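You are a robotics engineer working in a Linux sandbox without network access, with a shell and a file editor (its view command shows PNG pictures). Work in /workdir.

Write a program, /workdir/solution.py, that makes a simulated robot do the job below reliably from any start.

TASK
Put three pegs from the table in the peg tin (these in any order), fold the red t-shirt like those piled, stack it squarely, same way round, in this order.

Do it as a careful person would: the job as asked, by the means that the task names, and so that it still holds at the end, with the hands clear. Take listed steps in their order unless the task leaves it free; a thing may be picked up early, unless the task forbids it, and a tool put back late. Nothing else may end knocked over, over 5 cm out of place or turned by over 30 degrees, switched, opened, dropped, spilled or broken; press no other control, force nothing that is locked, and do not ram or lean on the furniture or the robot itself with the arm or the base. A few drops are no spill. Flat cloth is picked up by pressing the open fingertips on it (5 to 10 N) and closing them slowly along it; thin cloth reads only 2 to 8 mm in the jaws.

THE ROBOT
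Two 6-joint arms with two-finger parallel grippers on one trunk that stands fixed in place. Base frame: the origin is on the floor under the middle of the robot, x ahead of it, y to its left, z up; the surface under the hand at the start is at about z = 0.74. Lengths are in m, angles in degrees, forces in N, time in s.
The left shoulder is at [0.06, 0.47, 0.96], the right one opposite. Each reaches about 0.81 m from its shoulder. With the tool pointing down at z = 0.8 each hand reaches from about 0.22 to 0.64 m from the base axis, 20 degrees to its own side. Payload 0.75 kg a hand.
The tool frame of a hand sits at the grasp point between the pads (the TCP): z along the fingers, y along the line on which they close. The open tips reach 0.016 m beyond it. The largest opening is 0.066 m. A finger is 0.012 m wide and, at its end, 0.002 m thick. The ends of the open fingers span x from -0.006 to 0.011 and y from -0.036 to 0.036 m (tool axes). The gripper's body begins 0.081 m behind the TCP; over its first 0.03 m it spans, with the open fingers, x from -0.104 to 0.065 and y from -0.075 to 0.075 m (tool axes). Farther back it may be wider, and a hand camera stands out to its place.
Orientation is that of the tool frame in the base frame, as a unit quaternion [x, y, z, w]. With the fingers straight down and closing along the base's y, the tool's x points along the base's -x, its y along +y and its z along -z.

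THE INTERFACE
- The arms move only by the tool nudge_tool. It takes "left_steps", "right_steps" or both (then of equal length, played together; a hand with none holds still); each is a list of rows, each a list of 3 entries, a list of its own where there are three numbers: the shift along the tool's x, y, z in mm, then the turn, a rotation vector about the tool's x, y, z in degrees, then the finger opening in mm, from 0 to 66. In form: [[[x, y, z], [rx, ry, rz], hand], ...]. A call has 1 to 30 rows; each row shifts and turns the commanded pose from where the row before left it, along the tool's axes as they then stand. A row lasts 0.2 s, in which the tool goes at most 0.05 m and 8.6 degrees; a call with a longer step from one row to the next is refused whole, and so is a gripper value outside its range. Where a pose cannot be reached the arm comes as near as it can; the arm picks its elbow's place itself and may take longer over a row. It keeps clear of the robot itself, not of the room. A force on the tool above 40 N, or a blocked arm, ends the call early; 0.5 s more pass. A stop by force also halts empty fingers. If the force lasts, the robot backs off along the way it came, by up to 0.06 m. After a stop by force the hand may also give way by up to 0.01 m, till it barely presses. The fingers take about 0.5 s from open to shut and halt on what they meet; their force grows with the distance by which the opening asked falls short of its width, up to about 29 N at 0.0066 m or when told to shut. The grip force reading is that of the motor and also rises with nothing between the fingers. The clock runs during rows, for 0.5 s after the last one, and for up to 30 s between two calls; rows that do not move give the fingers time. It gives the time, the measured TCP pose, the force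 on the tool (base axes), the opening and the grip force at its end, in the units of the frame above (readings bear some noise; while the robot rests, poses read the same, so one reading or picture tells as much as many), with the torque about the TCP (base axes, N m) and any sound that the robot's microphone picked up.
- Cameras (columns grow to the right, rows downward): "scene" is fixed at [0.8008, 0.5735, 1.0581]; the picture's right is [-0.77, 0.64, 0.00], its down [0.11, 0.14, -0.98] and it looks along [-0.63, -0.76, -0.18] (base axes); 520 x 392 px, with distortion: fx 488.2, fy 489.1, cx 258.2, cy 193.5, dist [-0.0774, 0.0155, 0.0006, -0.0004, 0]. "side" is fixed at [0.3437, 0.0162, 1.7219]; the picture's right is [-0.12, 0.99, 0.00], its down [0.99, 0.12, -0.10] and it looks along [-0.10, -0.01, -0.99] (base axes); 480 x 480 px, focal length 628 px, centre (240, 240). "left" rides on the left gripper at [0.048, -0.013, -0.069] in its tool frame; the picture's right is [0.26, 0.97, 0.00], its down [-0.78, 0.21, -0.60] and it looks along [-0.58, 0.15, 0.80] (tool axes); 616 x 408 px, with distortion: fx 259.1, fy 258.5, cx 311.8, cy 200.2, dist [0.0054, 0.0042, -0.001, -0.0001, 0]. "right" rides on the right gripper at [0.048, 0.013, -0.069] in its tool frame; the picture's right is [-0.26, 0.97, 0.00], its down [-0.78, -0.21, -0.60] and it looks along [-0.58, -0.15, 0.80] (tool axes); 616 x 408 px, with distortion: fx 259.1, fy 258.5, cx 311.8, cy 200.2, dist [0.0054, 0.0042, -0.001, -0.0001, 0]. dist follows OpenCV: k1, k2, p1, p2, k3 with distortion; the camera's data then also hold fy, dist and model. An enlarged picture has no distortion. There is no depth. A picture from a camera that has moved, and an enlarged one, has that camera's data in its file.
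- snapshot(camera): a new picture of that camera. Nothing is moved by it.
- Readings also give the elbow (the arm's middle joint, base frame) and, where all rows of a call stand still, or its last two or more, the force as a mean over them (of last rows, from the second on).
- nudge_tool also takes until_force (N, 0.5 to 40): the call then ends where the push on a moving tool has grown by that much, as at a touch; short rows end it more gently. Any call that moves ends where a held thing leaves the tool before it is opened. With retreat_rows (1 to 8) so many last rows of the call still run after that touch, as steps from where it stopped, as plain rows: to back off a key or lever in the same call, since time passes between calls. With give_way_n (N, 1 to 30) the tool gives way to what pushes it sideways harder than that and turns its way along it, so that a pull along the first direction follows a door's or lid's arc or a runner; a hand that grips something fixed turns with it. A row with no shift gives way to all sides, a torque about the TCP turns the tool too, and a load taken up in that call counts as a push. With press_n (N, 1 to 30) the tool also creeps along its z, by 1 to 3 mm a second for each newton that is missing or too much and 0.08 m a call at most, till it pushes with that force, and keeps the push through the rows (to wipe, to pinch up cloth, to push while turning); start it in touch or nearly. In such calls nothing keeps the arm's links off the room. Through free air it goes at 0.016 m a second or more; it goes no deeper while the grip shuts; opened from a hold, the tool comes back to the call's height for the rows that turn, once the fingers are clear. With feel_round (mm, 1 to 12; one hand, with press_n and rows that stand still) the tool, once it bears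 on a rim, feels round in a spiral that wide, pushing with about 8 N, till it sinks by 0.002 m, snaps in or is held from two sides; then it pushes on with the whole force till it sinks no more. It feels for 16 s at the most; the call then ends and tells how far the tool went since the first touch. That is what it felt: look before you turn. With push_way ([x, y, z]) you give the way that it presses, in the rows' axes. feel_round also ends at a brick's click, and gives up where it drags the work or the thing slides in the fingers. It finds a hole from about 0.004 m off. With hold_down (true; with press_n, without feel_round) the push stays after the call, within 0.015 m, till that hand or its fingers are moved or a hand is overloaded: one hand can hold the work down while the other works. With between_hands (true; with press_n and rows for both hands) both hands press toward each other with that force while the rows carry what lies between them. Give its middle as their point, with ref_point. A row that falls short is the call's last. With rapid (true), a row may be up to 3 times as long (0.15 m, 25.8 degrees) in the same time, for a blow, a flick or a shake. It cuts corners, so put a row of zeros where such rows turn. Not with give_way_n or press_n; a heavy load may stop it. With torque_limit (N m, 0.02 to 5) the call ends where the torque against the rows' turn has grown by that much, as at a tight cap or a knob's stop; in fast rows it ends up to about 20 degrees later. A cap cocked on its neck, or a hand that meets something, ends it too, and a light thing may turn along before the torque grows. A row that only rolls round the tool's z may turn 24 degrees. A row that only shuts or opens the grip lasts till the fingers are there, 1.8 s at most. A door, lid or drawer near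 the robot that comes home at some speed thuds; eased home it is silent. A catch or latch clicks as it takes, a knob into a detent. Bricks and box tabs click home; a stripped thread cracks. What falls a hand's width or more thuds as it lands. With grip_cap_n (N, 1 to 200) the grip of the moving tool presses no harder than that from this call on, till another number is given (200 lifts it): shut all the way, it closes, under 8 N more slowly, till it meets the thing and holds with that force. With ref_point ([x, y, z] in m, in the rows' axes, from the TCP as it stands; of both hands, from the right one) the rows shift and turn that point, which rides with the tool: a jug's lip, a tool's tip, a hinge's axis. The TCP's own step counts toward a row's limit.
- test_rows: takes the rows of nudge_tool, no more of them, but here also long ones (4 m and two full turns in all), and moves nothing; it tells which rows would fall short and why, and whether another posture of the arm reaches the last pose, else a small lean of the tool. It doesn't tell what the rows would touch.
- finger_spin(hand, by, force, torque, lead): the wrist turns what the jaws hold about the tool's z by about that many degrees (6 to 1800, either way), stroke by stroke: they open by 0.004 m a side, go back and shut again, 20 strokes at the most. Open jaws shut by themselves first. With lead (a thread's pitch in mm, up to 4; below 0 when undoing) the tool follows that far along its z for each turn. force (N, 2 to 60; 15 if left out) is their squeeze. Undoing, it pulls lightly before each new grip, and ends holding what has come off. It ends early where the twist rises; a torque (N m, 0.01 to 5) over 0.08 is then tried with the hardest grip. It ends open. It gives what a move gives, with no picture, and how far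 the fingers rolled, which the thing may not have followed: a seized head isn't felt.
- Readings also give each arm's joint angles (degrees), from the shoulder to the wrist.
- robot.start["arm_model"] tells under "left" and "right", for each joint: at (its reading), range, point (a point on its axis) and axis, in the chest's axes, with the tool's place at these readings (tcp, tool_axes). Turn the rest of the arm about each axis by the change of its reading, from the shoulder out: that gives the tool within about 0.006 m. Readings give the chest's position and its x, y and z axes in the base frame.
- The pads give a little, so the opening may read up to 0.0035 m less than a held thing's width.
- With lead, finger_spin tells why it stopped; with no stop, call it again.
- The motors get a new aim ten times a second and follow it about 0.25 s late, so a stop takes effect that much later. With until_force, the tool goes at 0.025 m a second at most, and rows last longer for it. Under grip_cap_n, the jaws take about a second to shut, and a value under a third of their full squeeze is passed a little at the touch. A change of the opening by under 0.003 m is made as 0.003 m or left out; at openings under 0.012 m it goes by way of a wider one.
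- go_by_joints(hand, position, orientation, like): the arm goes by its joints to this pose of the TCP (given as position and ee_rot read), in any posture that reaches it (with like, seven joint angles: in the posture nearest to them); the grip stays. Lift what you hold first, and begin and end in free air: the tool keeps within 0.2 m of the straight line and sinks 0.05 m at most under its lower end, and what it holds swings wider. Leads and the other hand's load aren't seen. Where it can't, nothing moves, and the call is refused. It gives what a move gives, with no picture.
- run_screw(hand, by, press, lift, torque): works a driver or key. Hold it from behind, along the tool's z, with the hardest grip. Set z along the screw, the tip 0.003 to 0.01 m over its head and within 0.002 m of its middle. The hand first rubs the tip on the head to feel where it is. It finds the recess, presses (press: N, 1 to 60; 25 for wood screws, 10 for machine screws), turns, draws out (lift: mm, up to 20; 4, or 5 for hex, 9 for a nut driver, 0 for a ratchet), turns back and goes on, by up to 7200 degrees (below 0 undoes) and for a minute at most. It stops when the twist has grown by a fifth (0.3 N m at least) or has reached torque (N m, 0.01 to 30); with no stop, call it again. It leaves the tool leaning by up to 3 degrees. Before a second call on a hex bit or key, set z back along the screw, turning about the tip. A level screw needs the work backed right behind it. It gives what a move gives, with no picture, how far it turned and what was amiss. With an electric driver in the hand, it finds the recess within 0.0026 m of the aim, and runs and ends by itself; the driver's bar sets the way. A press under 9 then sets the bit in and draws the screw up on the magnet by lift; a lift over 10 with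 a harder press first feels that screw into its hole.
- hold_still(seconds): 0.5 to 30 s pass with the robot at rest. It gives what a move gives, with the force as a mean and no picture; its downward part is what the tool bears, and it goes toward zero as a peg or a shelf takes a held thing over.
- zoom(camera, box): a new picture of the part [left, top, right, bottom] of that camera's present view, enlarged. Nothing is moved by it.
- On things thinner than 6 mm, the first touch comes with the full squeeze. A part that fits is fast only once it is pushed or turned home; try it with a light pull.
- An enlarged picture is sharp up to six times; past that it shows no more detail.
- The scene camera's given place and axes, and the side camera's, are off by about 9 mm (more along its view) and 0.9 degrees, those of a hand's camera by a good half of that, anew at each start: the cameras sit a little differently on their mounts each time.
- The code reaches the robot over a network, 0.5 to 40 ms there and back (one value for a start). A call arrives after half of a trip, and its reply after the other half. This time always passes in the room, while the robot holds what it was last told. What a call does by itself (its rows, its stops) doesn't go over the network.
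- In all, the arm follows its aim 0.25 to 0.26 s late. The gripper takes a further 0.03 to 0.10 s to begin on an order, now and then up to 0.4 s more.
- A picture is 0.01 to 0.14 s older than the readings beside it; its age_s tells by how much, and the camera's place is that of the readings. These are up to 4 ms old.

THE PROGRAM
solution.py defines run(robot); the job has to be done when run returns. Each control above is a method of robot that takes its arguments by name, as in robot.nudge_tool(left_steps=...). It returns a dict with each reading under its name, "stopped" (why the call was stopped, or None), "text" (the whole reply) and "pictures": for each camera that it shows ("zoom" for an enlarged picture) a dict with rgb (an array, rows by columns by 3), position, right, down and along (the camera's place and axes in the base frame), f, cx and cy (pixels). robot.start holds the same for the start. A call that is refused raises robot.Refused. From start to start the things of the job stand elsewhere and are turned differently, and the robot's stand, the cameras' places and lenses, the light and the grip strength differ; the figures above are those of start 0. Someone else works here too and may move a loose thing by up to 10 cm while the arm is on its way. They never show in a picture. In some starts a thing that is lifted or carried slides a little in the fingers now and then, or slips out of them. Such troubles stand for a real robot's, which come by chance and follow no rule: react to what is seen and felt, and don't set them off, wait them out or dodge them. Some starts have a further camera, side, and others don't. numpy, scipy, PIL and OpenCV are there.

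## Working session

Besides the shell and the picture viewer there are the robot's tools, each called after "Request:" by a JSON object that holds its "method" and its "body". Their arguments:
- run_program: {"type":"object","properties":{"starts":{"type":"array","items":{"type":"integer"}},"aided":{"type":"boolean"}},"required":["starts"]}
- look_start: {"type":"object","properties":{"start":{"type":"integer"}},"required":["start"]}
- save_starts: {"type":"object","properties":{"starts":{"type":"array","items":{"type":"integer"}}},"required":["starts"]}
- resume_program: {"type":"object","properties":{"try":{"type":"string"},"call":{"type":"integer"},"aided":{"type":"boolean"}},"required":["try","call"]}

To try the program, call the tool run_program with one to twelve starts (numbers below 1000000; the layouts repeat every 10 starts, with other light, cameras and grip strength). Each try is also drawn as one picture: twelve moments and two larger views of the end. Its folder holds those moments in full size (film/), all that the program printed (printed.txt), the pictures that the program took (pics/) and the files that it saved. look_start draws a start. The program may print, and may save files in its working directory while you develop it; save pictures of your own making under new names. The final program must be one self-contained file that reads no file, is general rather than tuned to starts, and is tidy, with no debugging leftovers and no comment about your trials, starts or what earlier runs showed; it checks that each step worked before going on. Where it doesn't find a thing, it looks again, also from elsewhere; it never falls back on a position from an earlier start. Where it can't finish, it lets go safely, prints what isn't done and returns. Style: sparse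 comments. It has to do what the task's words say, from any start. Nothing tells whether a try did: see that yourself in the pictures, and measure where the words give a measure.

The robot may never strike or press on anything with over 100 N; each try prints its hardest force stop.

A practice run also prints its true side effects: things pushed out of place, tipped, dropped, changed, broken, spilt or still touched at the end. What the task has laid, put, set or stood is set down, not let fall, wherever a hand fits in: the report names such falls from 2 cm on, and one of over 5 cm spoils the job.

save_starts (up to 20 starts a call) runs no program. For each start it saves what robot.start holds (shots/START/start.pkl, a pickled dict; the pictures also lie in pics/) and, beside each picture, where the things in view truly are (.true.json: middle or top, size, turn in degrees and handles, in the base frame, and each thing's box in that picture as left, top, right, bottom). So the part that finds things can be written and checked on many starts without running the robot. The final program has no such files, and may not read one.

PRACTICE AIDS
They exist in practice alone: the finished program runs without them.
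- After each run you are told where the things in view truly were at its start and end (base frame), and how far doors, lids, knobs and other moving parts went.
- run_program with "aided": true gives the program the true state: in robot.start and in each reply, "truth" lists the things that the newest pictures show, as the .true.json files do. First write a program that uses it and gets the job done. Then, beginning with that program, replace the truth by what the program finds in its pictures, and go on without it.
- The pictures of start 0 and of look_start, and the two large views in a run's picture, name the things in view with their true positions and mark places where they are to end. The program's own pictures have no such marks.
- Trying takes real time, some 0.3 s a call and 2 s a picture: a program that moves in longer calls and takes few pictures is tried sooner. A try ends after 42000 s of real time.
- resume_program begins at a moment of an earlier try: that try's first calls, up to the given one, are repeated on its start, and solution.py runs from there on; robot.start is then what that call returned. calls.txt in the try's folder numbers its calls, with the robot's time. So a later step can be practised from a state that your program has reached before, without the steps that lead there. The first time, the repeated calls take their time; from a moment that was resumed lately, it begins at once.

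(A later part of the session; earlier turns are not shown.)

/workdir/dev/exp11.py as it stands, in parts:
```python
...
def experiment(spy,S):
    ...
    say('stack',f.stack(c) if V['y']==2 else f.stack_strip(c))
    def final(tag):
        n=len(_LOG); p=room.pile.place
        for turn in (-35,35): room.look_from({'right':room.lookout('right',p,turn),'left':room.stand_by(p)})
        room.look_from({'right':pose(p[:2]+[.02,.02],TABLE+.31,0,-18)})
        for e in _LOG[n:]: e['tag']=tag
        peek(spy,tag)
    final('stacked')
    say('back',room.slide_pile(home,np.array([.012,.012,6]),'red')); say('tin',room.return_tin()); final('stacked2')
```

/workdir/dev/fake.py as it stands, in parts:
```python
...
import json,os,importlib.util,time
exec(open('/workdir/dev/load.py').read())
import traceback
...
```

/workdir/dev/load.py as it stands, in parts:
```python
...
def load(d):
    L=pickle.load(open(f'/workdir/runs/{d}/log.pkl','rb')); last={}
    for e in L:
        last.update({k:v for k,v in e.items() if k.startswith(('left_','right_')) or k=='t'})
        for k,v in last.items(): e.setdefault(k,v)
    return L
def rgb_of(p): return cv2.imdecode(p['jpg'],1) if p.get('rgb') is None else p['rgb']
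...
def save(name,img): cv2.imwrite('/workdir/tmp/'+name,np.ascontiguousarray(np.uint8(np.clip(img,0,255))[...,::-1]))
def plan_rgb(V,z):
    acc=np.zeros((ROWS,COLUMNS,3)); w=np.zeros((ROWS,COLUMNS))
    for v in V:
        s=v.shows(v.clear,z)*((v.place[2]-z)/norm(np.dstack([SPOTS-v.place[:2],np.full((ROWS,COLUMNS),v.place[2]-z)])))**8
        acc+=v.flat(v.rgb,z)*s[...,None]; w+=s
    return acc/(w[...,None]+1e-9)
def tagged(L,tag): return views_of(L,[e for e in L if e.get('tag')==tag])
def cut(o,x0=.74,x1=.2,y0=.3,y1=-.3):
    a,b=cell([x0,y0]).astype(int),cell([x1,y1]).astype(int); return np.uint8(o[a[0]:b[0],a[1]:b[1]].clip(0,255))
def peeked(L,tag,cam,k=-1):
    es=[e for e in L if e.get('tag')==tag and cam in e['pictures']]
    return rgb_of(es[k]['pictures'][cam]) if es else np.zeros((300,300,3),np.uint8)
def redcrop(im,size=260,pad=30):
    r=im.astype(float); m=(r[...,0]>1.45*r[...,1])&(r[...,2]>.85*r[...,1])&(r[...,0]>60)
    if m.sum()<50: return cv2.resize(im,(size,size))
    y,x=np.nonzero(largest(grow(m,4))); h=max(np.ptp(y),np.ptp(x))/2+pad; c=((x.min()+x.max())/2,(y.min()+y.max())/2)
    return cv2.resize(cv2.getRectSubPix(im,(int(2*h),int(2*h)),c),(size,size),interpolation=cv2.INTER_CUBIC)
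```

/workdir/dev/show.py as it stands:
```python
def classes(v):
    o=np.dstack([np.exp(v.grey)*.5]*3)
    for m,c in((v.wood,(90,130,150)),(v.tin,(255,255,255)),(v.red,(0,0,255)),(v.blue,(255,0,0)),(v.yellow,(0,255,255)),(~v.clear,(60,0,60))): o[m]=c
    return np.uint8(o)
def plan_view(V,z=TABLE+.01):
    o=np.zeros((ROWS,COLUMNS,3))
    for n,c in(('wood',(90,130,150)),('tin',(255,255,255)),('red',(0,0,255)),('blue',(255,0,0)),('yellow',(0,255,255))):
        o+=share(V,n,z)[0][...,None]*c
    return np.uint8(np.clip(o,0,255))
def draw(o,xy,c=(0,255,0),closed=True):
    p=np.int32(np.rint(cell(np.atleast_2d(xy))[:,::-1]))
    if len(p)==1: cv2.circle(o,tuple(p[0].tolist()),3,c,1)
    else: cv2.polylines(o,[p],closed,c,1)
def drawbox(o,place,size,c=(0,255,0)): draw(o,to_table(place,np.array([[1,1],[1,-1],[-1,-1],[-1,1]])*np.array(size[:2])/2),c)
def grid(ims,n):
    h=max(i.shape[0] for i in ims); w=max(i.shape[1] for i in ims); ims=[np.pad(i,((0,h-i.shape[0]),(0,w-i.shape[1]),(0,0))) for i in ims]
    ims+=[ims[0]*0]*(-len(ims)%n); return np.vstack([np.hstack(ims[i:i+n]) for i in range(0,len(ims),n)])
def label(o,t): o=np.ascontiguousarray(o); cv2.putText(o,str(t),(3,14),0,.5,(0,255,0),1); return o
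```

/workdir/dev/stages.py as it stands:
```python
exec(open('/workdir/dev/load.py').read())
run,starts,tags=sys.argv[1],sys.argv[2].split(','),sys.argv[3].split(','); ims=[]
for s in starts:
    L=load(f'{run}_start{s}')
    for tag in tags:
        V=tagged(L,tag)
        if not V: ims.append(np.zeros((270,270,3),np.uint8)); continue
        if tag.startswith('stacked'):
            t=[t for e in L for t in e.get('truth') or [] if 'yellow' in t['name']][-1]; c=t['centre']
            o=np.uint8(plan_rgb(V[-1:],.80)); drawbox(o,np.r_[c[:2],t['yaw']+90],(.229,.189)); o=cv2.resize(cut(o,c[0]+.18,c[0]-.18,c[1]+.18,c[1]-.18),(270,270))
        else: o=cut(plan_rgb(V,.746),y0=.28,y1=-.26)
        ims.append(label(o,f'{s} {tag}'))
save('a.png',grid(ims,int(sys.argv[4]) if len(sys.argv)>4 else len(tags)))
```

```bash
cd /workdir && python dev/stages.py 012 0,1,2,3,4,5 heap,swapped,spread1,spread2,spread3 5
```

```text
(no output)
```

View /workdir/tmp/a.png

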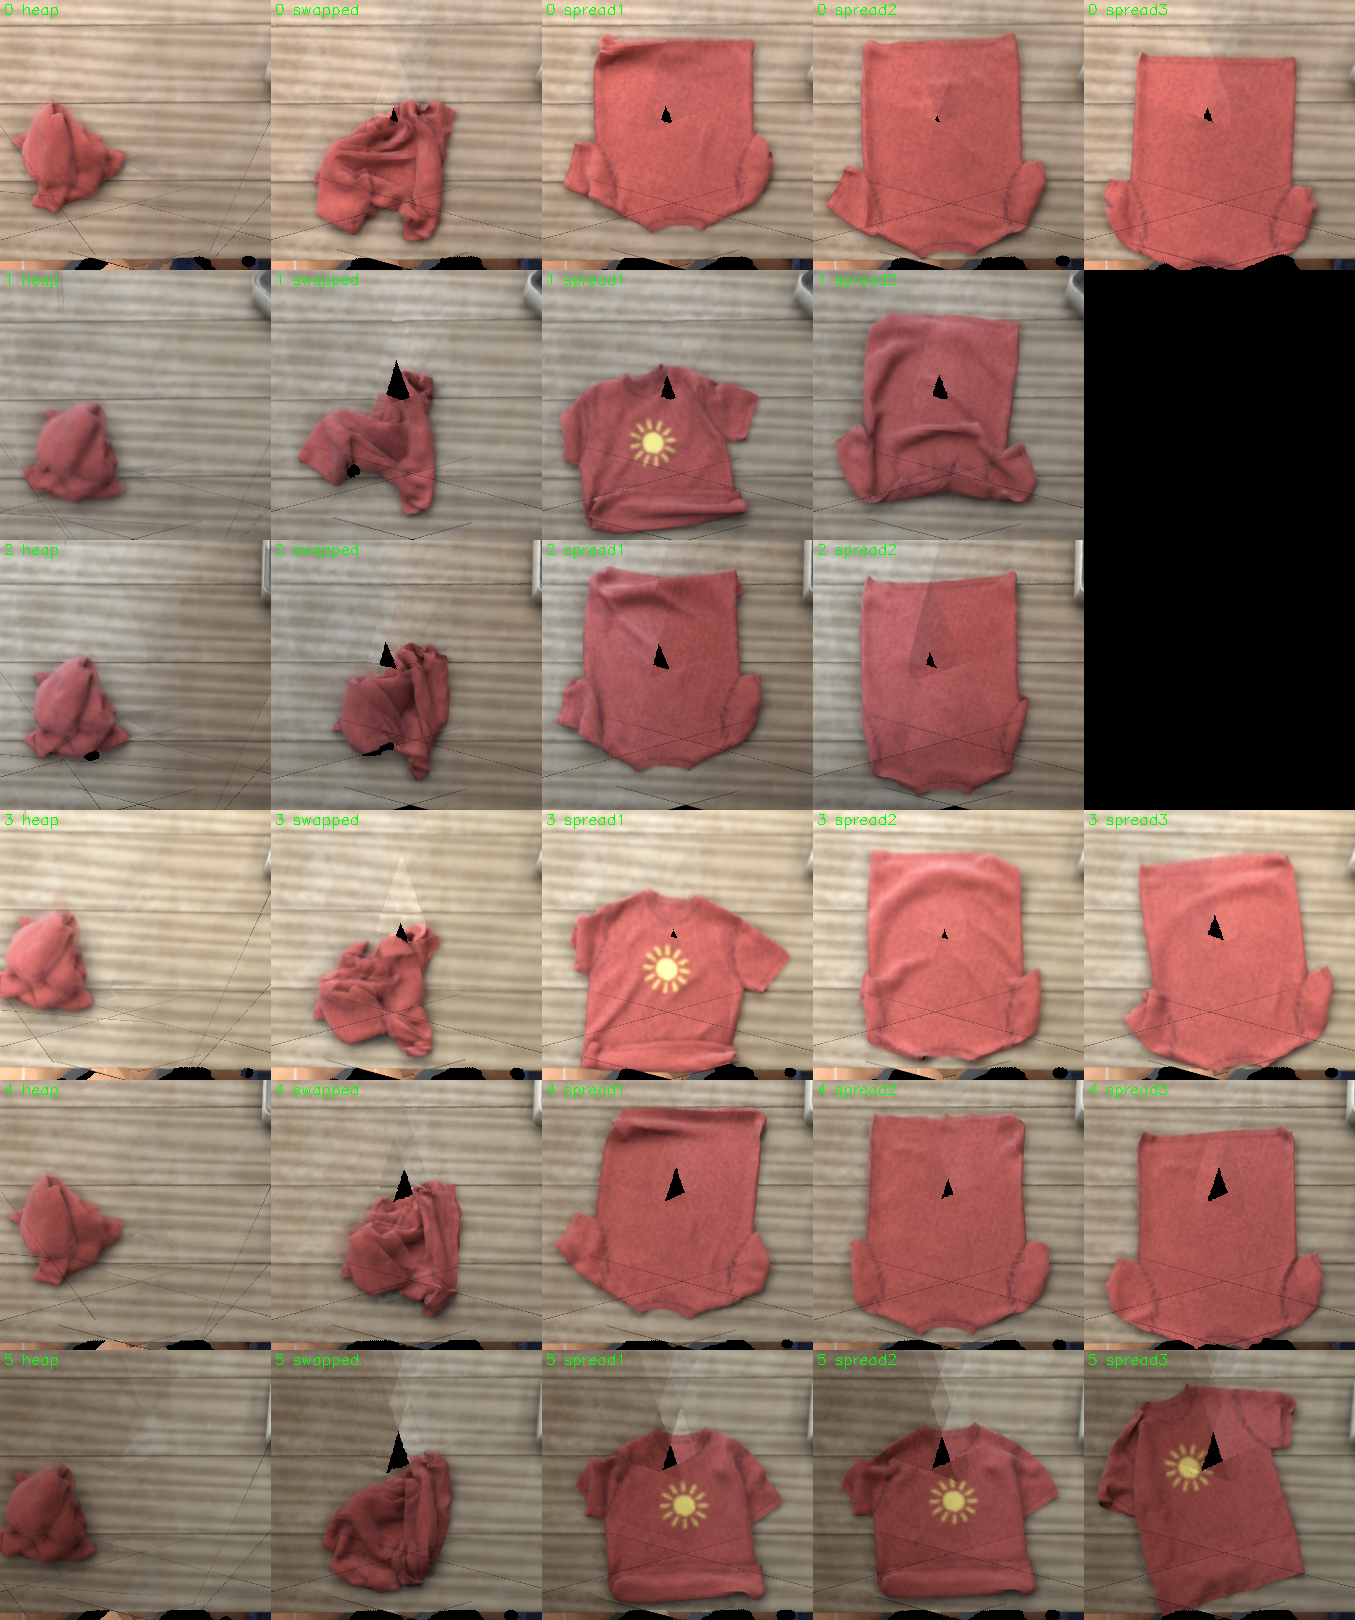

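```bash
cd /workdir && python dev/stages.py 012 6,7,8,9,10,11 heap,swapped,spread1,spread2,spread3 5; for s in 0 1 2 3 4 5 6 7 8 9 10 11; do echo -n "$s: "; grep -o 'real [0-9]*' runs/012_start$s/log.txt | tail -1; done
```

```text
0: real 5441
1: real 4981
2: real 4825
3: real 5465
4: real 6954
5: real 4502
6: real 5348
7: real 4854
8: real 4664
9: real 4924
10: real 4867
11: real 6351
```

View /workdir/tmp/a.png

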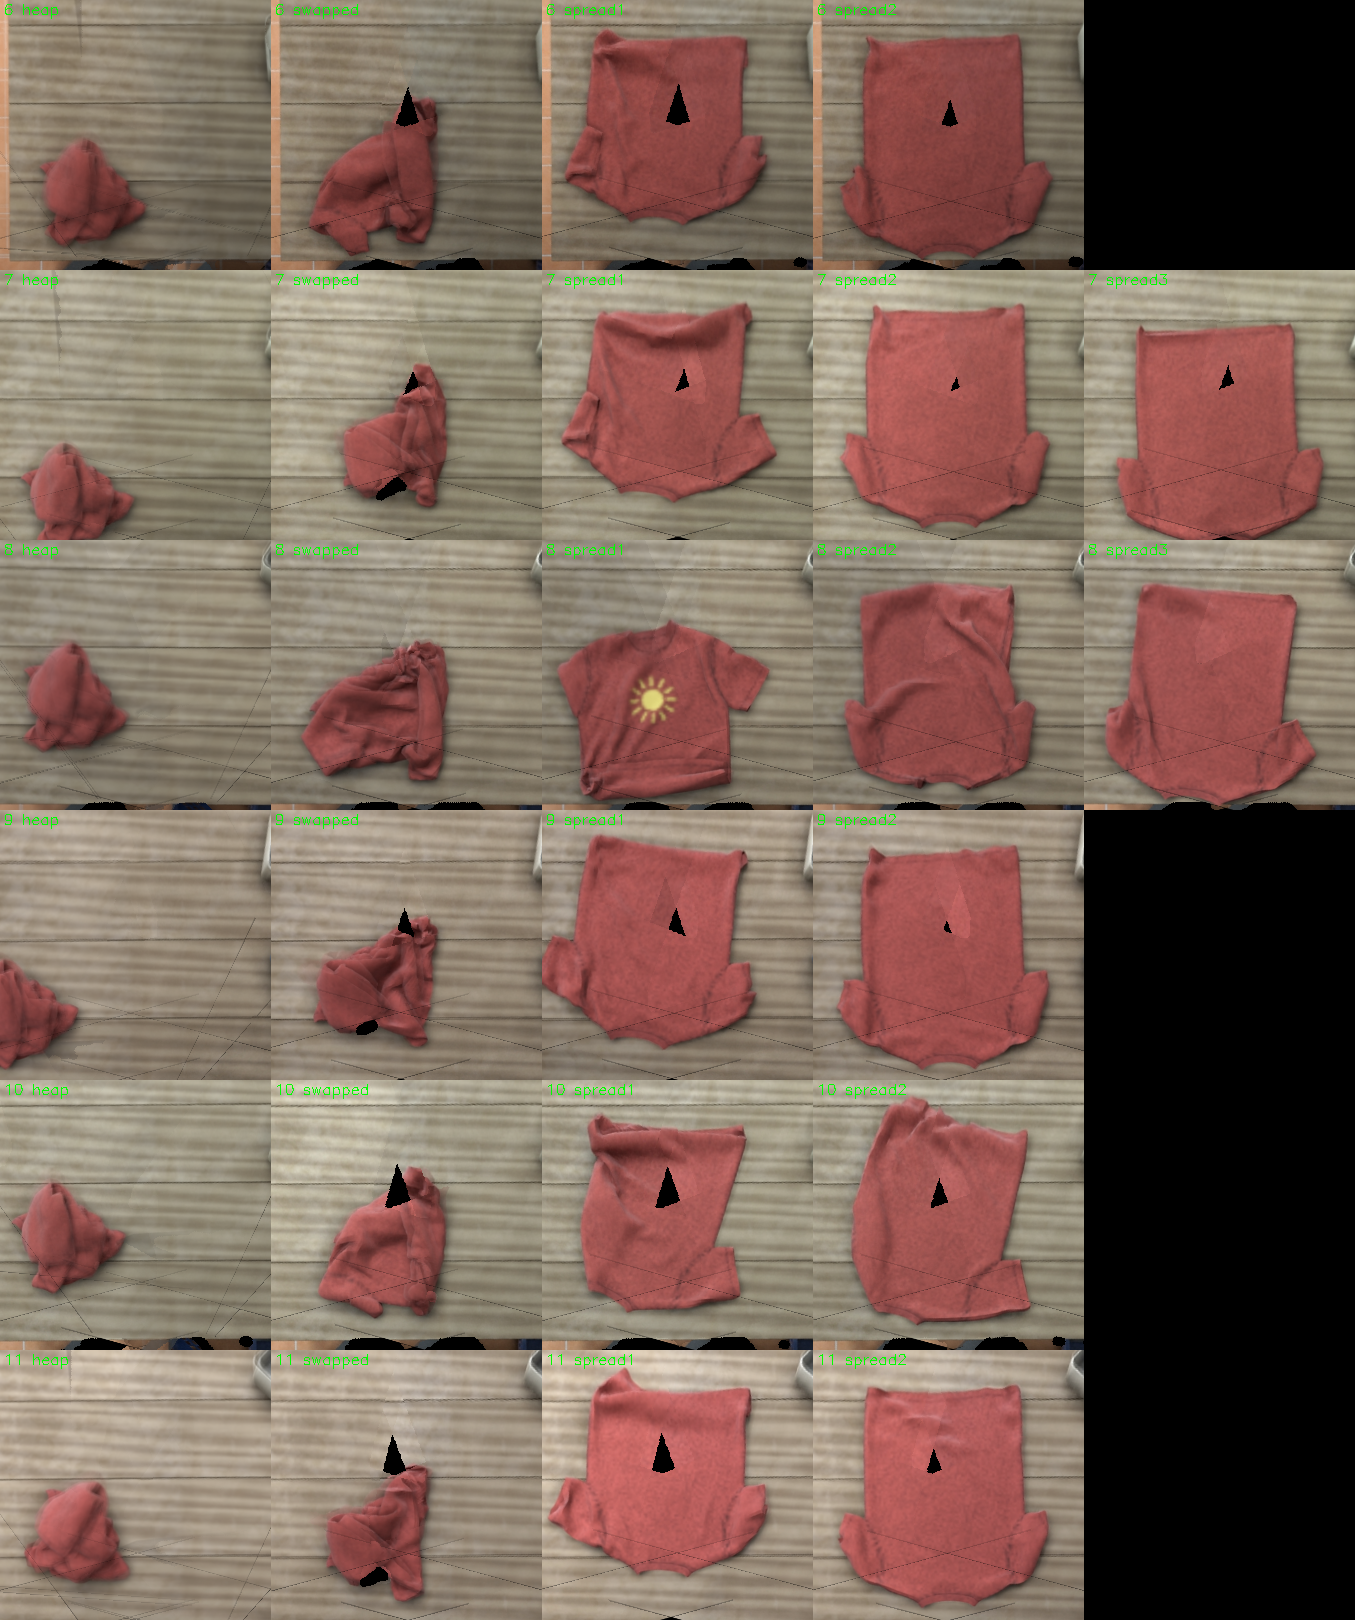

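```bash
cd /workdir && python dev/stages.py 012 0,2,4,6,7,9 lsleeve,lhem,lrest,rsleeve,rhem,rrest 6
```

```text
(no output)
```

View /workdir/tmp/a.png

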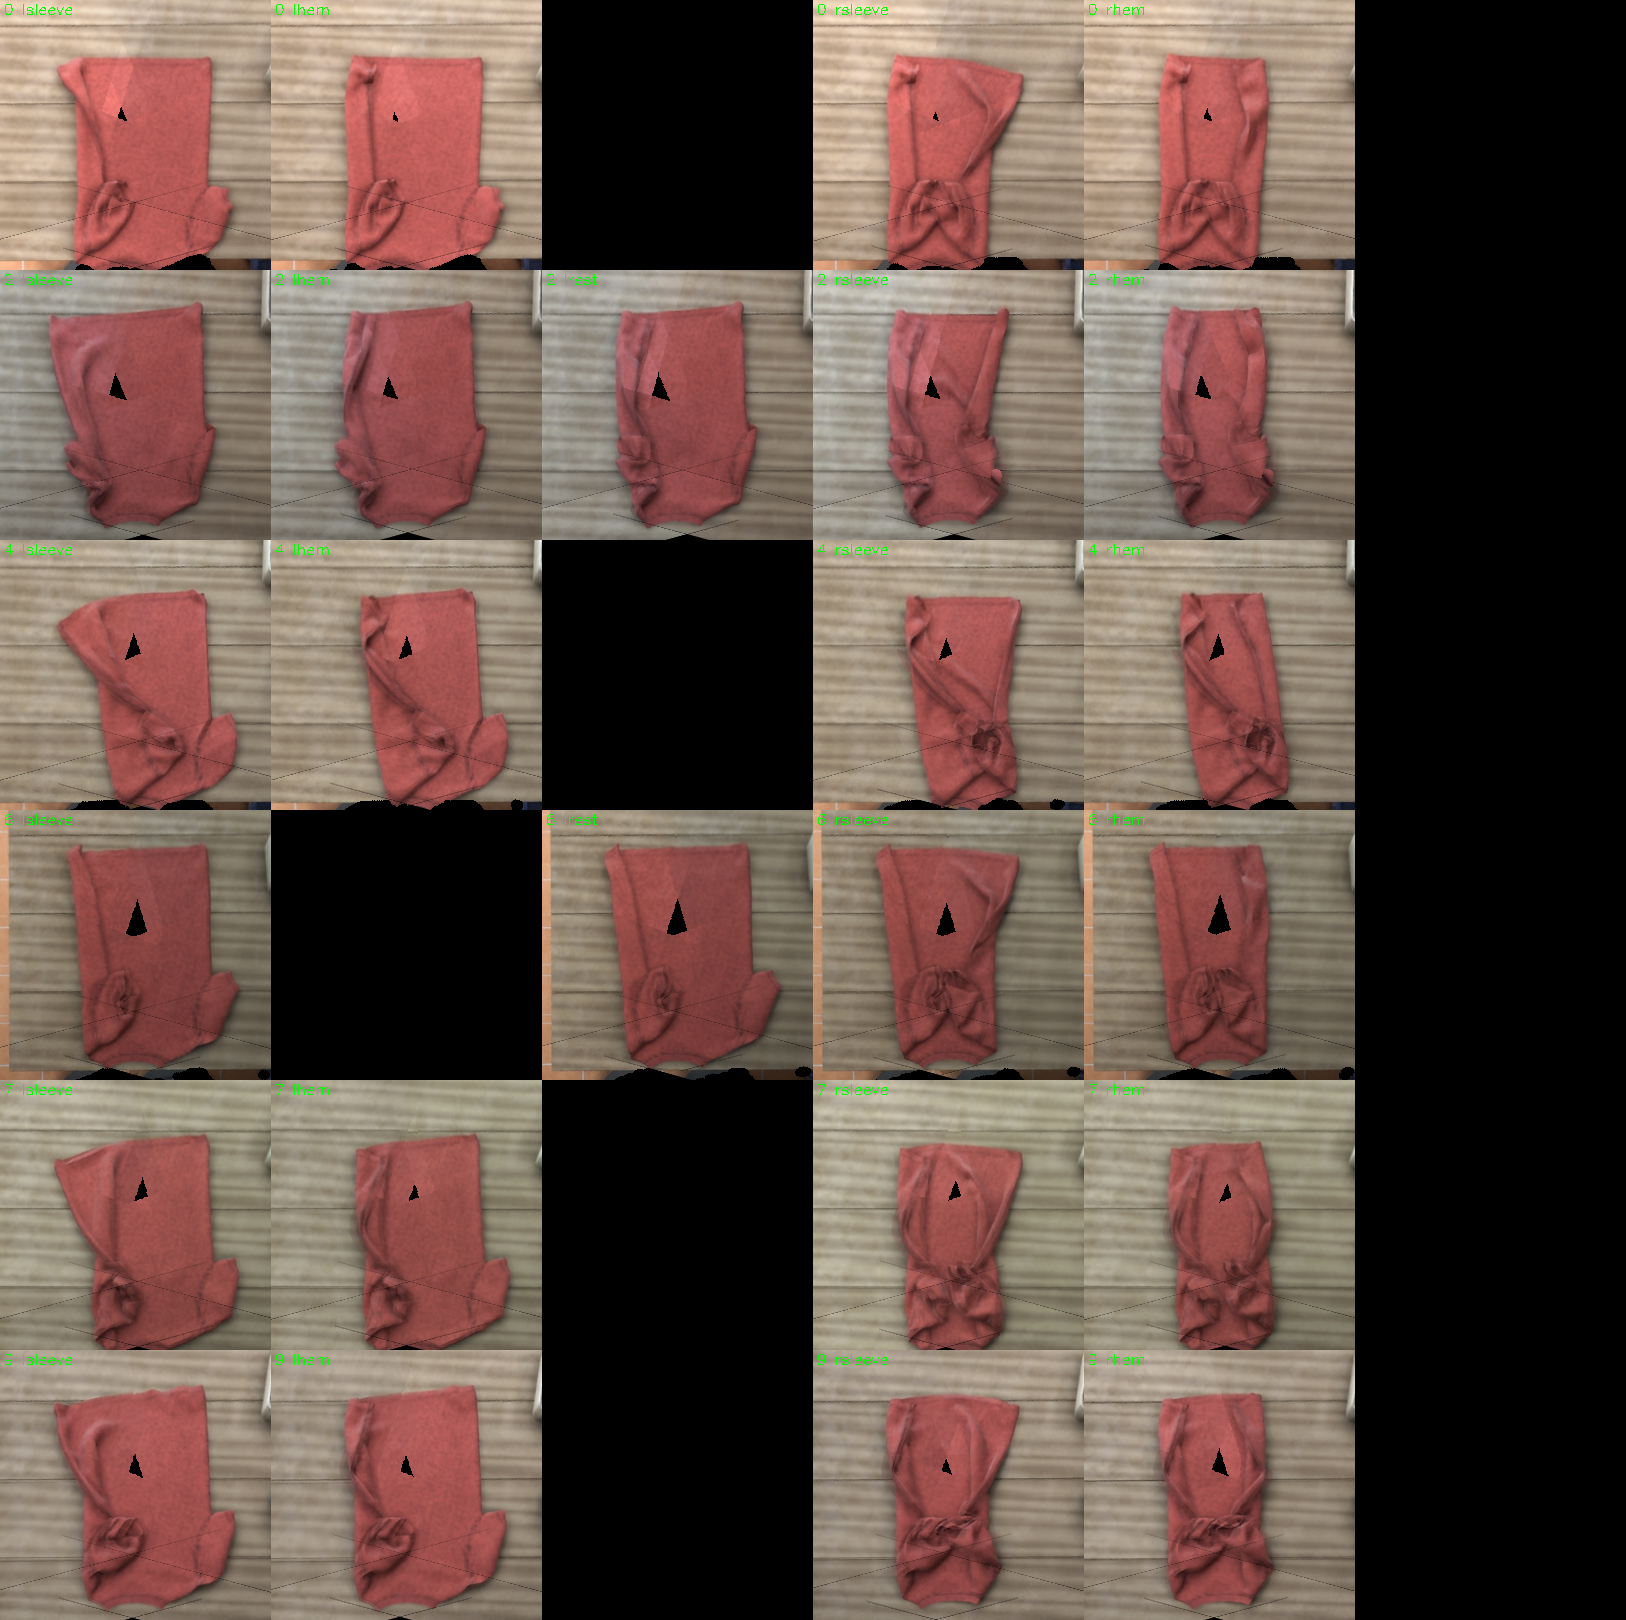

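```bash
cd /workdir && cat > tmp/v1.py <<'EOF'
exec(open('/workdir/dev/load.py').read())
ims=[]
for s in (0,3,4,6):
    L=load(f'012_start{s}')
    V=tagged(L,'packet') or tagged(L,'rhem')
    ims.append(label(cv2.resize(cut(plan_rgb(V,.75),y0=.28,y1=-.26),(300,300)),f'{s} before'))
    ims.append(label(redcrop(peeked(L,'stack>hanging','scene'),300),'hang'))
    ims.append(label(redcrop(peeked(L,'stacked','scene'),300),'stacked scene'))
    for tag in ('stacked','stacked2'):
        V=tagged(L,tag); n=V[-1].e['n']
        t=[t for e in L if e['n']<=n+3 for t in e.get('truth') or [] if 'blue' in t['name']][-1]; c=t['centre']
        o=np.uint8(plan_rgb(V[-1:],.795)); drawbox(o,np.r_[c[:2],t['yaw']+90],(.229,.189)); ims.append(label(cv2.resize(cut(o,c[0]+.18,c[0]-.18,c[1]+.18,c[1]-.18),(300,300),interpolation=cv2.INTER_CUBIC),tag))
save('a.png',grid(ims,5))
EOF
python tmp/v1.py; for s in 1 2 7 8 9 10 11; do echo "== $s"; grep -n 'PILE\|PUSH\|^away\|^there\|FAILED' runs/012_start$s/log.txt | cut -c1-230; done
```

```text
== 1
376:PILE [ 0.425 -0.455 -2.545] goal [ 0.372 -0.202  8.   ] miss 31.763
377:PUSH right [ 0.404 -0.296 17.455] [ 0.439 -0.576  0.749 87.455  0.977 21.978] [  0.453  -0.386   0.749 107.455  -6.599  20.987]
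398:PILE [ 0.411 -0.295 22.62 ] goal [ 0.372 -0.202  8.   ] miss 11.946
399:PUSH right [ 0.403 -0.277 22.62 ] [  0.457  -0.406   0.749 112.62   -8.462  20.308] [  0.441  -0.369   0.749 112.62   -8.462  20.308]
420:PILE [ 0.404 -0.275 26.565] goal [ 0.372 -0.202  8.   ] miss 9.6
421:PUSH right [ 0.395 -0.28  26.565] [ 0.529 -0.213  0.749 26.565 -8.944 -4.472] [ 0.502 -0.227  0.749 26.565 -8.944 -4.472]
442:PILE [ 0.388 -0.285 28.217] goal [ 0.372 -0.202  8.   ] miss 10.748
443:PUSH right [ 0.406 -0.276 28.217] [ 0.266 -0.351  0.749 28.217  4.406  2.364] [ 0.301 -0.332  0.749 28.217  4.406  2.364]
464:PILE [ 0.407 -0.278 28.706] goal [ 0.372 -0.202  8.   ] miss 9.968
465:PUSH right [ 0.416 -0.295 28.706] [  0.349  -0.173   0.749 -61.294  10.567 -19.296] [  0.368  -0.208   0.749 -61.294  10.567 -19.296]
486:there 11.307
510:PILE [ 0.413 -0.289 26.565] goal [ 0.429 -0.458 -2.726] miss 14.941
511:PUSH right [ 0.395 -0.297 22.565] [ 0.552 -0.255  0.749 26.565 -8.944 -4.472] [ 0.517 -0.281  0.749 22.565 -9.234 -3.837]
== 2
343:PILE [ 0.381 -0.488 28.217] goal [ 0.372 -0.202  8.   ] miss 35.865
344:PUSH right [ 0.452 -0.45  28.217] [ 0.258 -0.555  0.749 28.217  0.     0.   ] [ 0.346 -0.507  0.749 28.217  0.     0.   ]
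365:PILE [ 0.458 -0.448 30.256] goal [ 0.372 -0.202  8.   ] miss 31.13
366:PUSH right [ 0.368 -0.204 10.256] [  0.508  -0.559   0.749 120.256 -11.085  19.003] [  0.374  -0.306   0.749 100.256  -3.917  21.648]
387:PILE [ 0.373 -0.209 11.768] goal [ 0.372 -0.202  8.   ] miss 1.048
388:there 1.048
395:#314 take<stack_strip rows 6 t 309.6 real 4578 FAILED None 
398:#315 take<stack_strip rows 6 t 310.8 real 4606 FAILED None 
414:PILE [ 0.373 -0.209 11.768] goal [ 0.383 -0.49  28.179] miss 23.536
415:PUSH right [ 0.461 -0.454 27.768] [  0.339  -0.093   0.749 -78.232   4.487 -21.538] [  0.405  -0.369   0.749 -62.232  10.25  -19.466]
== 7
336:PILE [ 0.363 -0.387 11.041] goal [ 0.372 -0.202  8.   ] miss 23.132
337:PUSH right [ 0.347 -0.208 -0.959] [  0.376  -0.508   0.749 101.041  -4.213  21.593] [ 0.335 -0.308  0.749 89.041  0.368 21.997]
358:PILE [ 0.35  -0.213  3.731] goal [ 0.372 -0.202  8.   ] miss 1.819
359:there 1.819
382:PILE [ 0.35  -0.213  3.731] goal [ 0.365 -0.388 11.889] miss 14.681
383:PUSH right [ 0.367 -0.382  7.731] [  0.339  -0.093   0.749 -86.269   1.432 -21.953] [  0.35   -0.283   0.749 -82.269   2.96  -21.8  ]
== 8
361:PILE [ 0.453 -0.403 19.231] goal [ 0.372 -0.202  8.   ] miss 25.533
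362:PUSH right [ 0.391 -0.203 15.231] [  0.49   -0.518   0.749 109.231  -7.246  20.772] [  0.415  -0.3     0.749 105.231  -5.78   21.227]
383:PILE [ 0.394 -0.203 19.573] goal [ 0.372 -0.202  8.   ] miss 1.81
384:there 1.81
407:PILE [ 0.394 -0.203 19.573] goal [ 0.455 -0.404 20.283] miss 17.566
408:PUSH right [ 0.464 -0.401 19.573] [  0.353  -0.089   0.749 -70.427   7.37  -20.729] [  0.43   -0.306   0.749 -70.427   7.37  -20.729]
== 9
101:PILE [ 0.378 -0.338 16.699] goal [ 0.388 -0.365 18.435] miss 3.439
102:PUSH right [ 0.386 -0.367 16.699] [  0.343  -0.223   0.749 -73.301   6.322 -21.072] [  0.358  -0.271   0.749 -73.301   6.322 -21.072]
123:PILE [ 0.383 -0.363 15.255] goal [ 0.388 -0.365 18.435] miss 0.493
124:away 0.493
362:PILE [ 0.382 -0.362 14.036] goal [ 0.372 -0.202  8.   ] miss 19.998
363:PUSH right [ 0.359 -0.203  2.036] [  0.399  -0.481   0.749 104.036  -5.336  21.343] [ 0.351 -0.304  0.749 92.036 -0.782 21.986]
384:PILE [ 0.363 -0.211  3.814] goal [ 0.372 -0.202  8.   ] miss 1.315
385:there 1.315
409:PILE [ 0.363 -0.211  3.814] goal [ 0.38  -0.34  18.435] miss 11.087
410:PUSH right [ 0.385 -0.339 15.814] [  0.341  -0.092   0.749 -86.186   1.463 -21.951] [  0.344  -0.247   0.749 -74.186   5.995 -21.167]
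== 10
330:#266 take<fold rows 5 t 269.0 real 4279 FAILED None 
365:PILE [ 0.381 -0.445  2.759] goal [ 0.372 -0.202  8.   ] miss 30.394
366:PUSH right [ 0.361 -0.206  6.759] [ 0.389 -0.565  0.749 92.759 -1.059 21.974] [ 0.375 -0.305  0.749 96.759 -2.589 21.847]
387:PILE [ 0.362 -0.21  11.31 ] goal [ 0.372 -0.202  8.   ] miss 1.231
388:there 1.231
393:#314 take<stack rows 5 t 316.0 real 4655 FAILED None 
412:PILE [ 0.362 -0.21  11.31 ] goal [ 0.383 -0.445  2.291] miss 19.671
413:PUSH right [ 0.384 -0.449 -0.69 ] [  0.346  -0.091   0.749 -78.69    4.315 -21.573] [  0.393  -0.349   0.749 -90.69   -0.265 -21.998]
== 11
318:#259 let_go<put_down rows 7 t 318.0 real 5583 FAILED None 
320:#260 let_go<put_down rows 7 t 319.6 real 5608 FAILED None 
337:PILE [ 0.424 -0.457 -2.49 ] goal [ 0.372 -0.202  8.   ] miss 31.95
338:PUSH right [ 0.417 -0.197  5.51 ] [ 0.424 -0.576  0.749 87.51   0.956 21.979] [ 0.432 -0.296  0.749 95.51  -2.113 21.898]
359:PILE [ 0.428 -0.205 10.049] goal [ 0.372 -0.202  8.   ] miss 2.822
360:PUSH right [ 0.378 -0.212  6.049] [  0.567  -0.193   0.749 190.049  -4.923  -0.872] [  0.499  -0.212   0.749 186.049  -4.972  -0.527]
381:PILE [ 0.366 -0.218 10.305] goal [ 0.372 -0.202  8.   ] miss 2.032
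382:PUSH right [ 0.363 -0.198 10.305] [  0.388  -0.336   0.749 100.305  -3.935  21.645] [  0.381  -0.296   0.749 100.305  -3.935  21.645]
403:PILE [ 0.365 -0.203 14.621] goal [ 0.372 -0.202  8.   ] miss 0.907
404:there 0.907
427:PILE [ 0.365 -0.203 14.621] goal [ 0.428 -0.459 -2.49 ] miss 22.141
428:PUSH right [ 0.386 -0.453 -5.379] [  0.347  -0.084   0.749 -75.379   5.553 -21.288] [  0.407  -0.354   0.749 -95.379  -2.062 -21.903]
```

View /workdir/tmp/a.png

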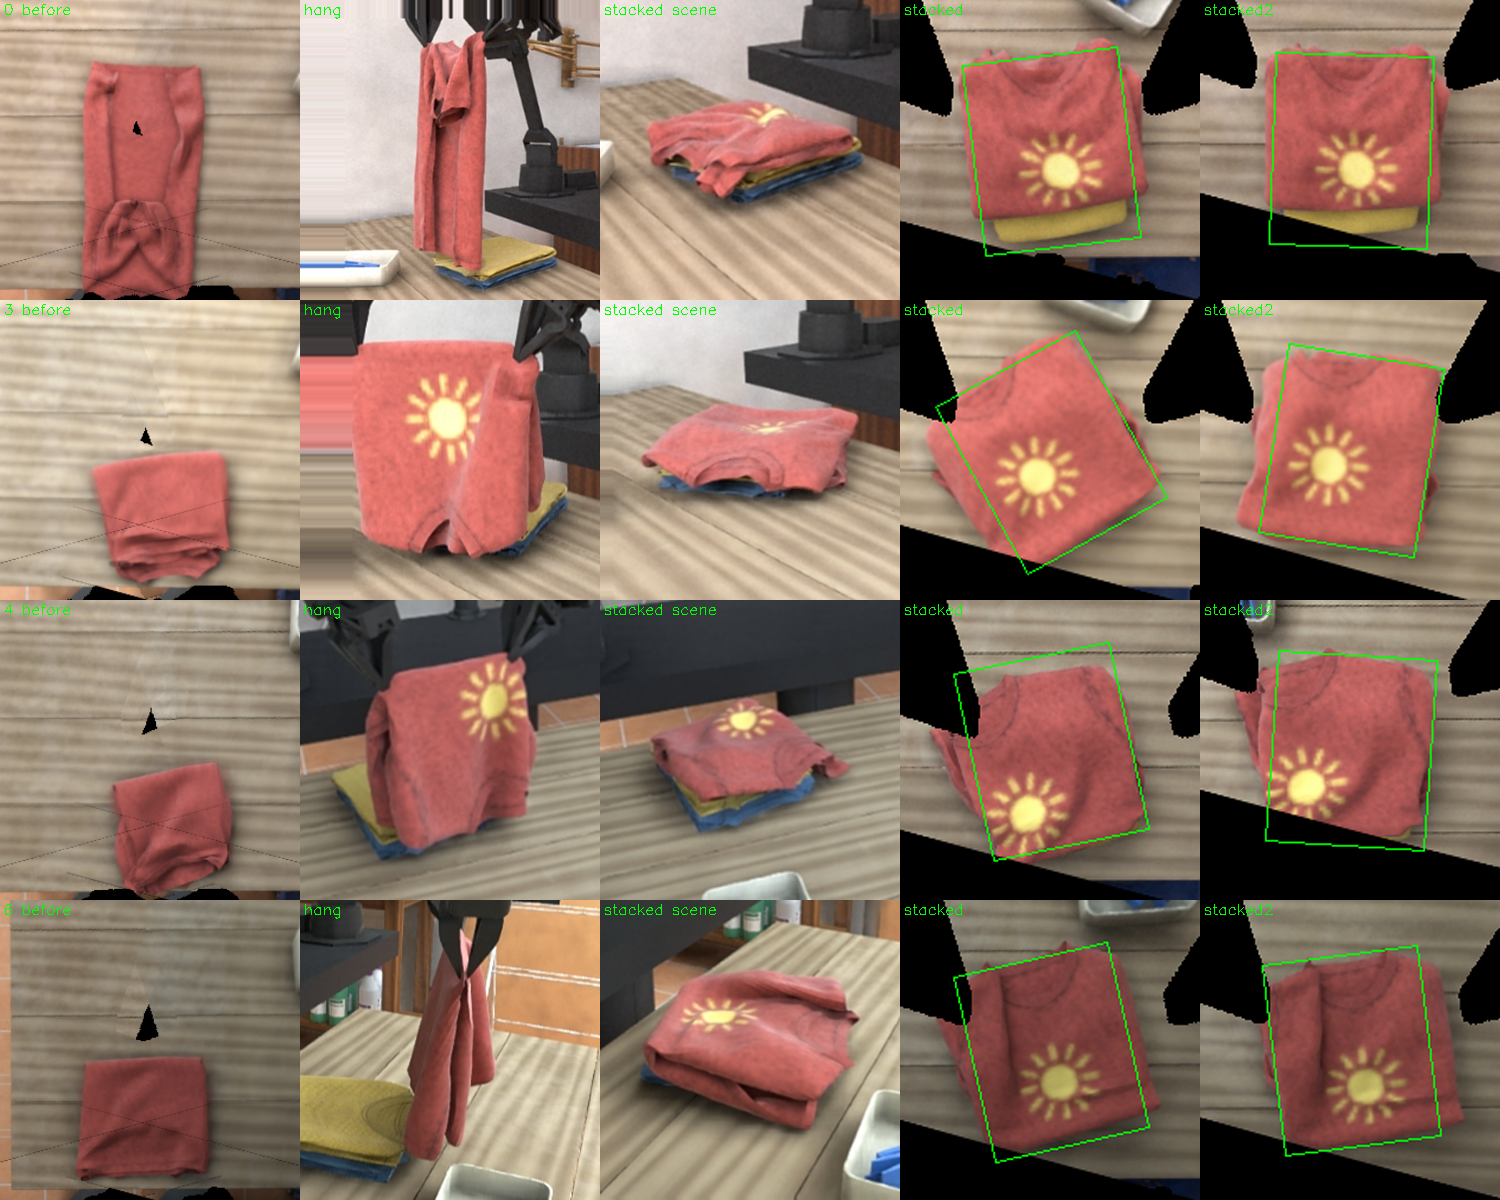

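```bash
cd /workdir && for s in 0 2 7 8 11; do echo "== $s"; sed -n '/^there/,/^stack /p' runs/012_start$s/log.txt | grep -v PEEK | cut -c1-170; done
```

```text
== 0
there 0.826
#284 take<stack_strip rows 23 t 292.3 real 4350  
     l [0.23, 0.123, 0.783] [-113.0, -10.0, -17.0] e [1.0, -5.0, 7.0] F [0.6, -1.0, 2.3] w 41.0 
     r [0.228, -0.048, 0.783] [-83.0, -12.0, 8.0] e [2.0, 1.0, 8.0] F [-0.2, 1.4, 2.2] w 40.0
#285 take<stack_strip rows 4 t 293.6 real 4373  
     l [0.229, 0.128, 0.73] [-113.0, -17.0, -17.0] e [1.0, -7.0, 17.0] F [-4.8, 8.6, 26.2] w 39.6 
     r [0.226, -0.049, 0.729] [-83.0, -20.0, 8.0] e [3.0, 7.0, 21.0] F [-4.3, -8.7, 22.8] w 38.4
#288 take<stack_strip rows 6 t 295.4 real 4425  
     l [0.243, 0.122, 0.734] [-113.0, -9.0, -17.0] e [1.0, -10.0, 10.0] F [-1.0, -0.9, 11.9] w 3.2 
     r [0.242, -0.047, 0.731] [-83.0, -10.0, 8.0] e [1.0, 11.0, 13.0] F [0.5, 3.1, 12.1] w 2.2
STRIP 0.386 0.201 0.056
#291 stack_strip<experiment rows 23 t 300.7 real 4558  
     l [0.435, -0.112, 1.184] [-80.0, 35.0, -54.0] e [2.0, 6.0, -4.0] F [-5.6, 11.7, -6.5] w 2.8 
     r [0.464, -0.275, 1.184] [-80.0, 5.0, 15.0] e [4.0, -4.0, 1.0] F [-9.1, -2.2, -7.7] w 2.2
#296 stack_strip<experiment rows 10 t 303.4 real 4620  
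     l [0.236, -0.148, 0.995] [-80.0, 8.0, -27.0] e [3.0, 4.0, -3.0] F [-3.8, 12.9, -4.1] w 2.8 
     r [0.265, -0.311, 0.995] [-80.0, -2.0, 12.0] e [6.0, -0.0, 2.0] F [3.5, 1.5, 2.2] w 2.2
#301 stack_strip<experiment rows 11 t 306.4 real 4705  
     l [0.442, -0.111, 0.82] [-80.0, 18.0, -27.0] e [-1.0, 3.0, 1.0] F [-0.1, -0.5, 1.4] w 2.8 
     r [0.471, -0.274, 0.82] [-80.0, -2.0, 12.0] e [-3.0, 4.0, -1.0] F [-7.5, -1.0, 1.6] w 2.2
#302 put_down<stack_strip rows 1 t 307.1 real 4735  
     l [0.443, -0.114, 0.809] [-80.0, 16.0, -25.0] e [-2.0, 4.0, -1.0] F [-7.6, 12.2, 1.0] w 2.8 
     r [0.474, -0.278, 0.808] [-80.0, -2.0, 12.0] e [-3.0, 4.0, 1.0] F [-6.1, -0.8, 1.0] w 2.2
#305 let_go<put_down rows 6 t 308.9 real 4792  
     l [0.467, -0.11, 0.894] [-80.0, 20.0, -30.0] e [-2.0, 5.0, -22.0] F [2.2, -3.5, -2.3] w 21.8 
     r [0.499, -0.274, 0.893] [-80.0, -2.0, 12.0] e [-3.0, 2.0, -12.0] F [-0.8, 0.4, -3.7] w 22.0
stack True
== 2
there 1.048
#310 take<stack_strip rows 24 t 307.2 real 4515  
     l [0.236, 0.08, 0.784] [-98.0, -7.0, -27.0] e [3.0, -4.0, 7.0] F [0.3, -1.3, 1.9] w 39.6 
     r [0.26, -0.065, 0.781] [-88.0, -0.0, 9.0] e [6.0, -2.0, 5.0] F [0.8, 1.6, 2.2] w 40.8
#311 take<stack_strip rows 4 t 308.5 real 4539  
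     l [0.233, 0.084, 0.731] [-98.0, -15.0, -27.0] e [5.0, -10.0, 19.0] F [-3.7, 8.0, 22.3] w 38.8 
     r [0.254, -0.063, 0.73] [-88.0, -3.0, 9.0] e [4.0, 1.0, 11.0] F [-3.0, -6.9, 17.2] w 40.4
#314 take<stack_strip rows 6 t 309.6 real 4578 FAILED None 
     l [0.249, 0.082, 0.735] [-98.0, -6.0, -27.0] e [-1.0, -12.0, 12.0] F [0.6, 0.8, 16.5] w 9.6 
     r [0.27, -0.063, 0.734] [-88.0, -0.0, 9.0] e [-1.0, 4.0, 7.0] F [-3.4, -4.7, 14.6] w 9.6
#315 take<stack_strip rows 6 t 310.8 real 4606 FAILED None 
     l [0.249, 0.082, 0.735] [-98.0, -6.0, -27.0] e [1.0, -13.0, 12.0] F [0.9, -0.1, 13.7] w 0.0 
     r [0.27, -0.063, 0.734] [-88.0, -0.0, 9.0] e [2.0, 5.0, 7.0] F [-2.5, -3.8, 16.2] w 0.0
#318 let_go<take rows 6 t 312.6 real 4649  
     l [0.25, 0.07, 0.832] [-98.0, -10.0, -29.0] e [-8.0, 9.0, -20.0] F [0.5, -1.8, -3.1] w 22.4 
     r [0.272, -0.058, 0.826] [-88.0, -0.0, 10.0] e [-4.0, -11.0, -25.0] F [-0.9, -1.1, -3.3] w 22.4
stack False
== 7
there 1.819
#284 take<stack_strip rows 21 t 295.9 real 4493  
     l [0.204, 0.078, 0.789] [-107.0, -25.0, -21.0] e [-1.0, -5.0, 5.0] F [0.0, -0.1, 2.4] w 39.4 
     r [0.225, -0.083, 0.784] [-67.0, -13.0, 15.0] e [3.0, -0.0, 5.0] F [-0.1, 0.9, 2.0] w 40.1
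#285 take<stack_strip rows 4 t 297.3 real 4514  
     l [0.205, 0.084, 0.739] [-107.0, -33.0, -21.0] e [-1.0, -8.0, 12.0] F [-3.0, 5.3, 15.0] w 38.1 
     r [0.222, -0.083, 0.733] [-67.0, -22.0, 15.0] e [4.0, 4.0, 14.0] F [-3.1, -6.3, 18.3] w 38.8
#288 take<stack_strip rows 6 t 299.1 real 4571  
     l [0.219, 0.079, 0.738] [-107.0, -24.0, -21.0] e [-2.0, -9.0, 5.0] F [1.9, -3.2, 4.4] w 0.0 
     r [0.235, -0.077, 0.736] [-67.0, -14.0, 15.0] e [3.0, 5.0, 7.0] F [0.0, 2.2, 6.1] w 1.7
#291 let_go<take rows 6 t 301.0 real 4620  
     l [0.219, 0.079, 0.823] [-107.0, -24.0, -21.0] e [-5.0, -2.0, -8.0] F [-0.5, 1.2, -3.2] w 22.1 
     r [0.235, -0.077, 0.821] [-67.0, -14.0, 15.0] e [1.0, -4.0, -8.0] F [0.1, -0.3, -4.0] w 22.4
stack False
== 8
there 1.81
#308 take<stack_strip rows 24 t 293.6 real 4441  
     l [0.243, 0.133, 0.783] [-87.0, -3.0, -18.0] e [5.0, -5.0, 4.0] F [-1.7, 0.8, 2.0] w 41.0 
     r [0.223, -0.002, 0.786] [-87.0, -14.0, 21.0] e [-0.0, 2.0, -3.0] F [-3.6, -4.5, 1.6] w 40.8
#309 take<stack_strip rows 4 t 295.0 real 4465  
     l [0.238, 0.138, 0.733] [-87.0, -13.0, -18.0] e [6.0, -9.0, 17.0] F [-5.3, 8.4, 25.4] w 39.8 
     r [0.223, -0.004, 0.742] [-87.0, -21.0, 21.0] e [2.0, 8.0, 8.0] F [-2.8, -5.2, 11.8] w 40.3
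#312 take<stack_strip rows 6 t 296.7 real 4519  
     l [0.246, 0.138, 0.737] [-87.0, -8.0, -18.0] e [8.0, -10.0, 10.0] F [1.5, -3.4, 5.5] w 0.0 
     r [0.231, -0.003, 0.743] [-87.0, -17.0, 21.0] e [3.0, 8.0, 0.0] F [1.7, 5.2, 3.6] w 0.0
#315 let_go<take rows 6 t 298.5 real 4569  
     l [0.246, 0.138, 0.822] [-87.0, -8.0, -18.0] e [1.0, -0.0, -4.0] F [0.0, -0.6, -2.7] w 21.8 
     r [0.231, -0.003, 0.828] [-87.0, -17.0, 21.0] e [-1.0, -1.0, -15.0] F [0.1, 0.7, -2.7] w 22.1
stack False
== 11
there 0.907
#318 take<stack_strip rows 24 t 387.6 real 5864  
     l [0.238, 0.076, 0.784] [-98.0, -5.0, -30.0] e [4.0, -5.0, 6.0] F [-0.3, -1.1, 2.5] w 40.9 
     r [0.242, -0.06, 0.781] [-88.0, -4.0, 9.0] e [0.0, 4.0, 3.0] F [0.4, 0.6, 1.7] w 41.0
#319 take<stack_strip rows 4 t 388.9 real 5892  
     l [0.235, 0.081, 0.732] [-98.0, -15.0, -30.0] e [4.0, -9.0, 14.0] F [-3.1, 5.5, 14.6] w 40.1 
     r [0.242, -0.064, 0.732] [-88.0, -10.0, 9.0] e [3.0, 6.0, 15.0] F [-3.7, -6.8, 19.0] w 40.1
#322 take<stack_strip rows 6 t 396.0 real 6052  
     l [0.235, 0.081, 0.736] [-98.0, -15.0, -30.0] e [6.0, -8.0, 7.0] F [2.0, -3.4, 2.2] w 0.0 
     r [0.242, -0.064, 0.736] [-88.0, -10.0, 9.0] e [8.0, 6.0, 8.0] F [1.9, 1.3, 8.1] w 0.0
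#325 let_go<take rows 6 t 397.9 real 6098  
     l [0.235, 0.081, 0.821] [-98.0, -15.0, -30.0] e [-1.0, -2.0, -2.0] F [0.4, -1.2, -4.0] w 22.0 
     r [0.242, -0.064, 0.821] [-88.0, -10.0, 9.0] e [-3.0, -6.0, -9.0] F [-0.6, -0.8, -3.9] w 22.0
stack False
```

```bash
cd /workdir && cat > tmp/v2.py <<'EOF'
exec(open('/workdir/dev/load.py').read())
L=load('012_start0'); ims=[]
for tag in ('spread3','lsleeve','rhem','stack>hanging','stack>turn','stacked'):
    ims.append(label(redcrop(peeked(L,tag,'scene'),400,10),tag))
for e in L:
    if e.get('close') and e['close'][0]=='stack>' and e['close'][1] in('hanging','turn','land'):
        for h,p in e['pictures'].items(): ims.append(label(cv2.resize(rgb_of(p),(400,265)),f"{h} {e['close'][1]}"))
ims=[np.pad(i,((0,400-i.shape[0]),(0,0),(0,0))) for i in ims]
save('a.png',grid(ims,4))
EOF
python tmp/v2.py
```

```text
(no output)
```

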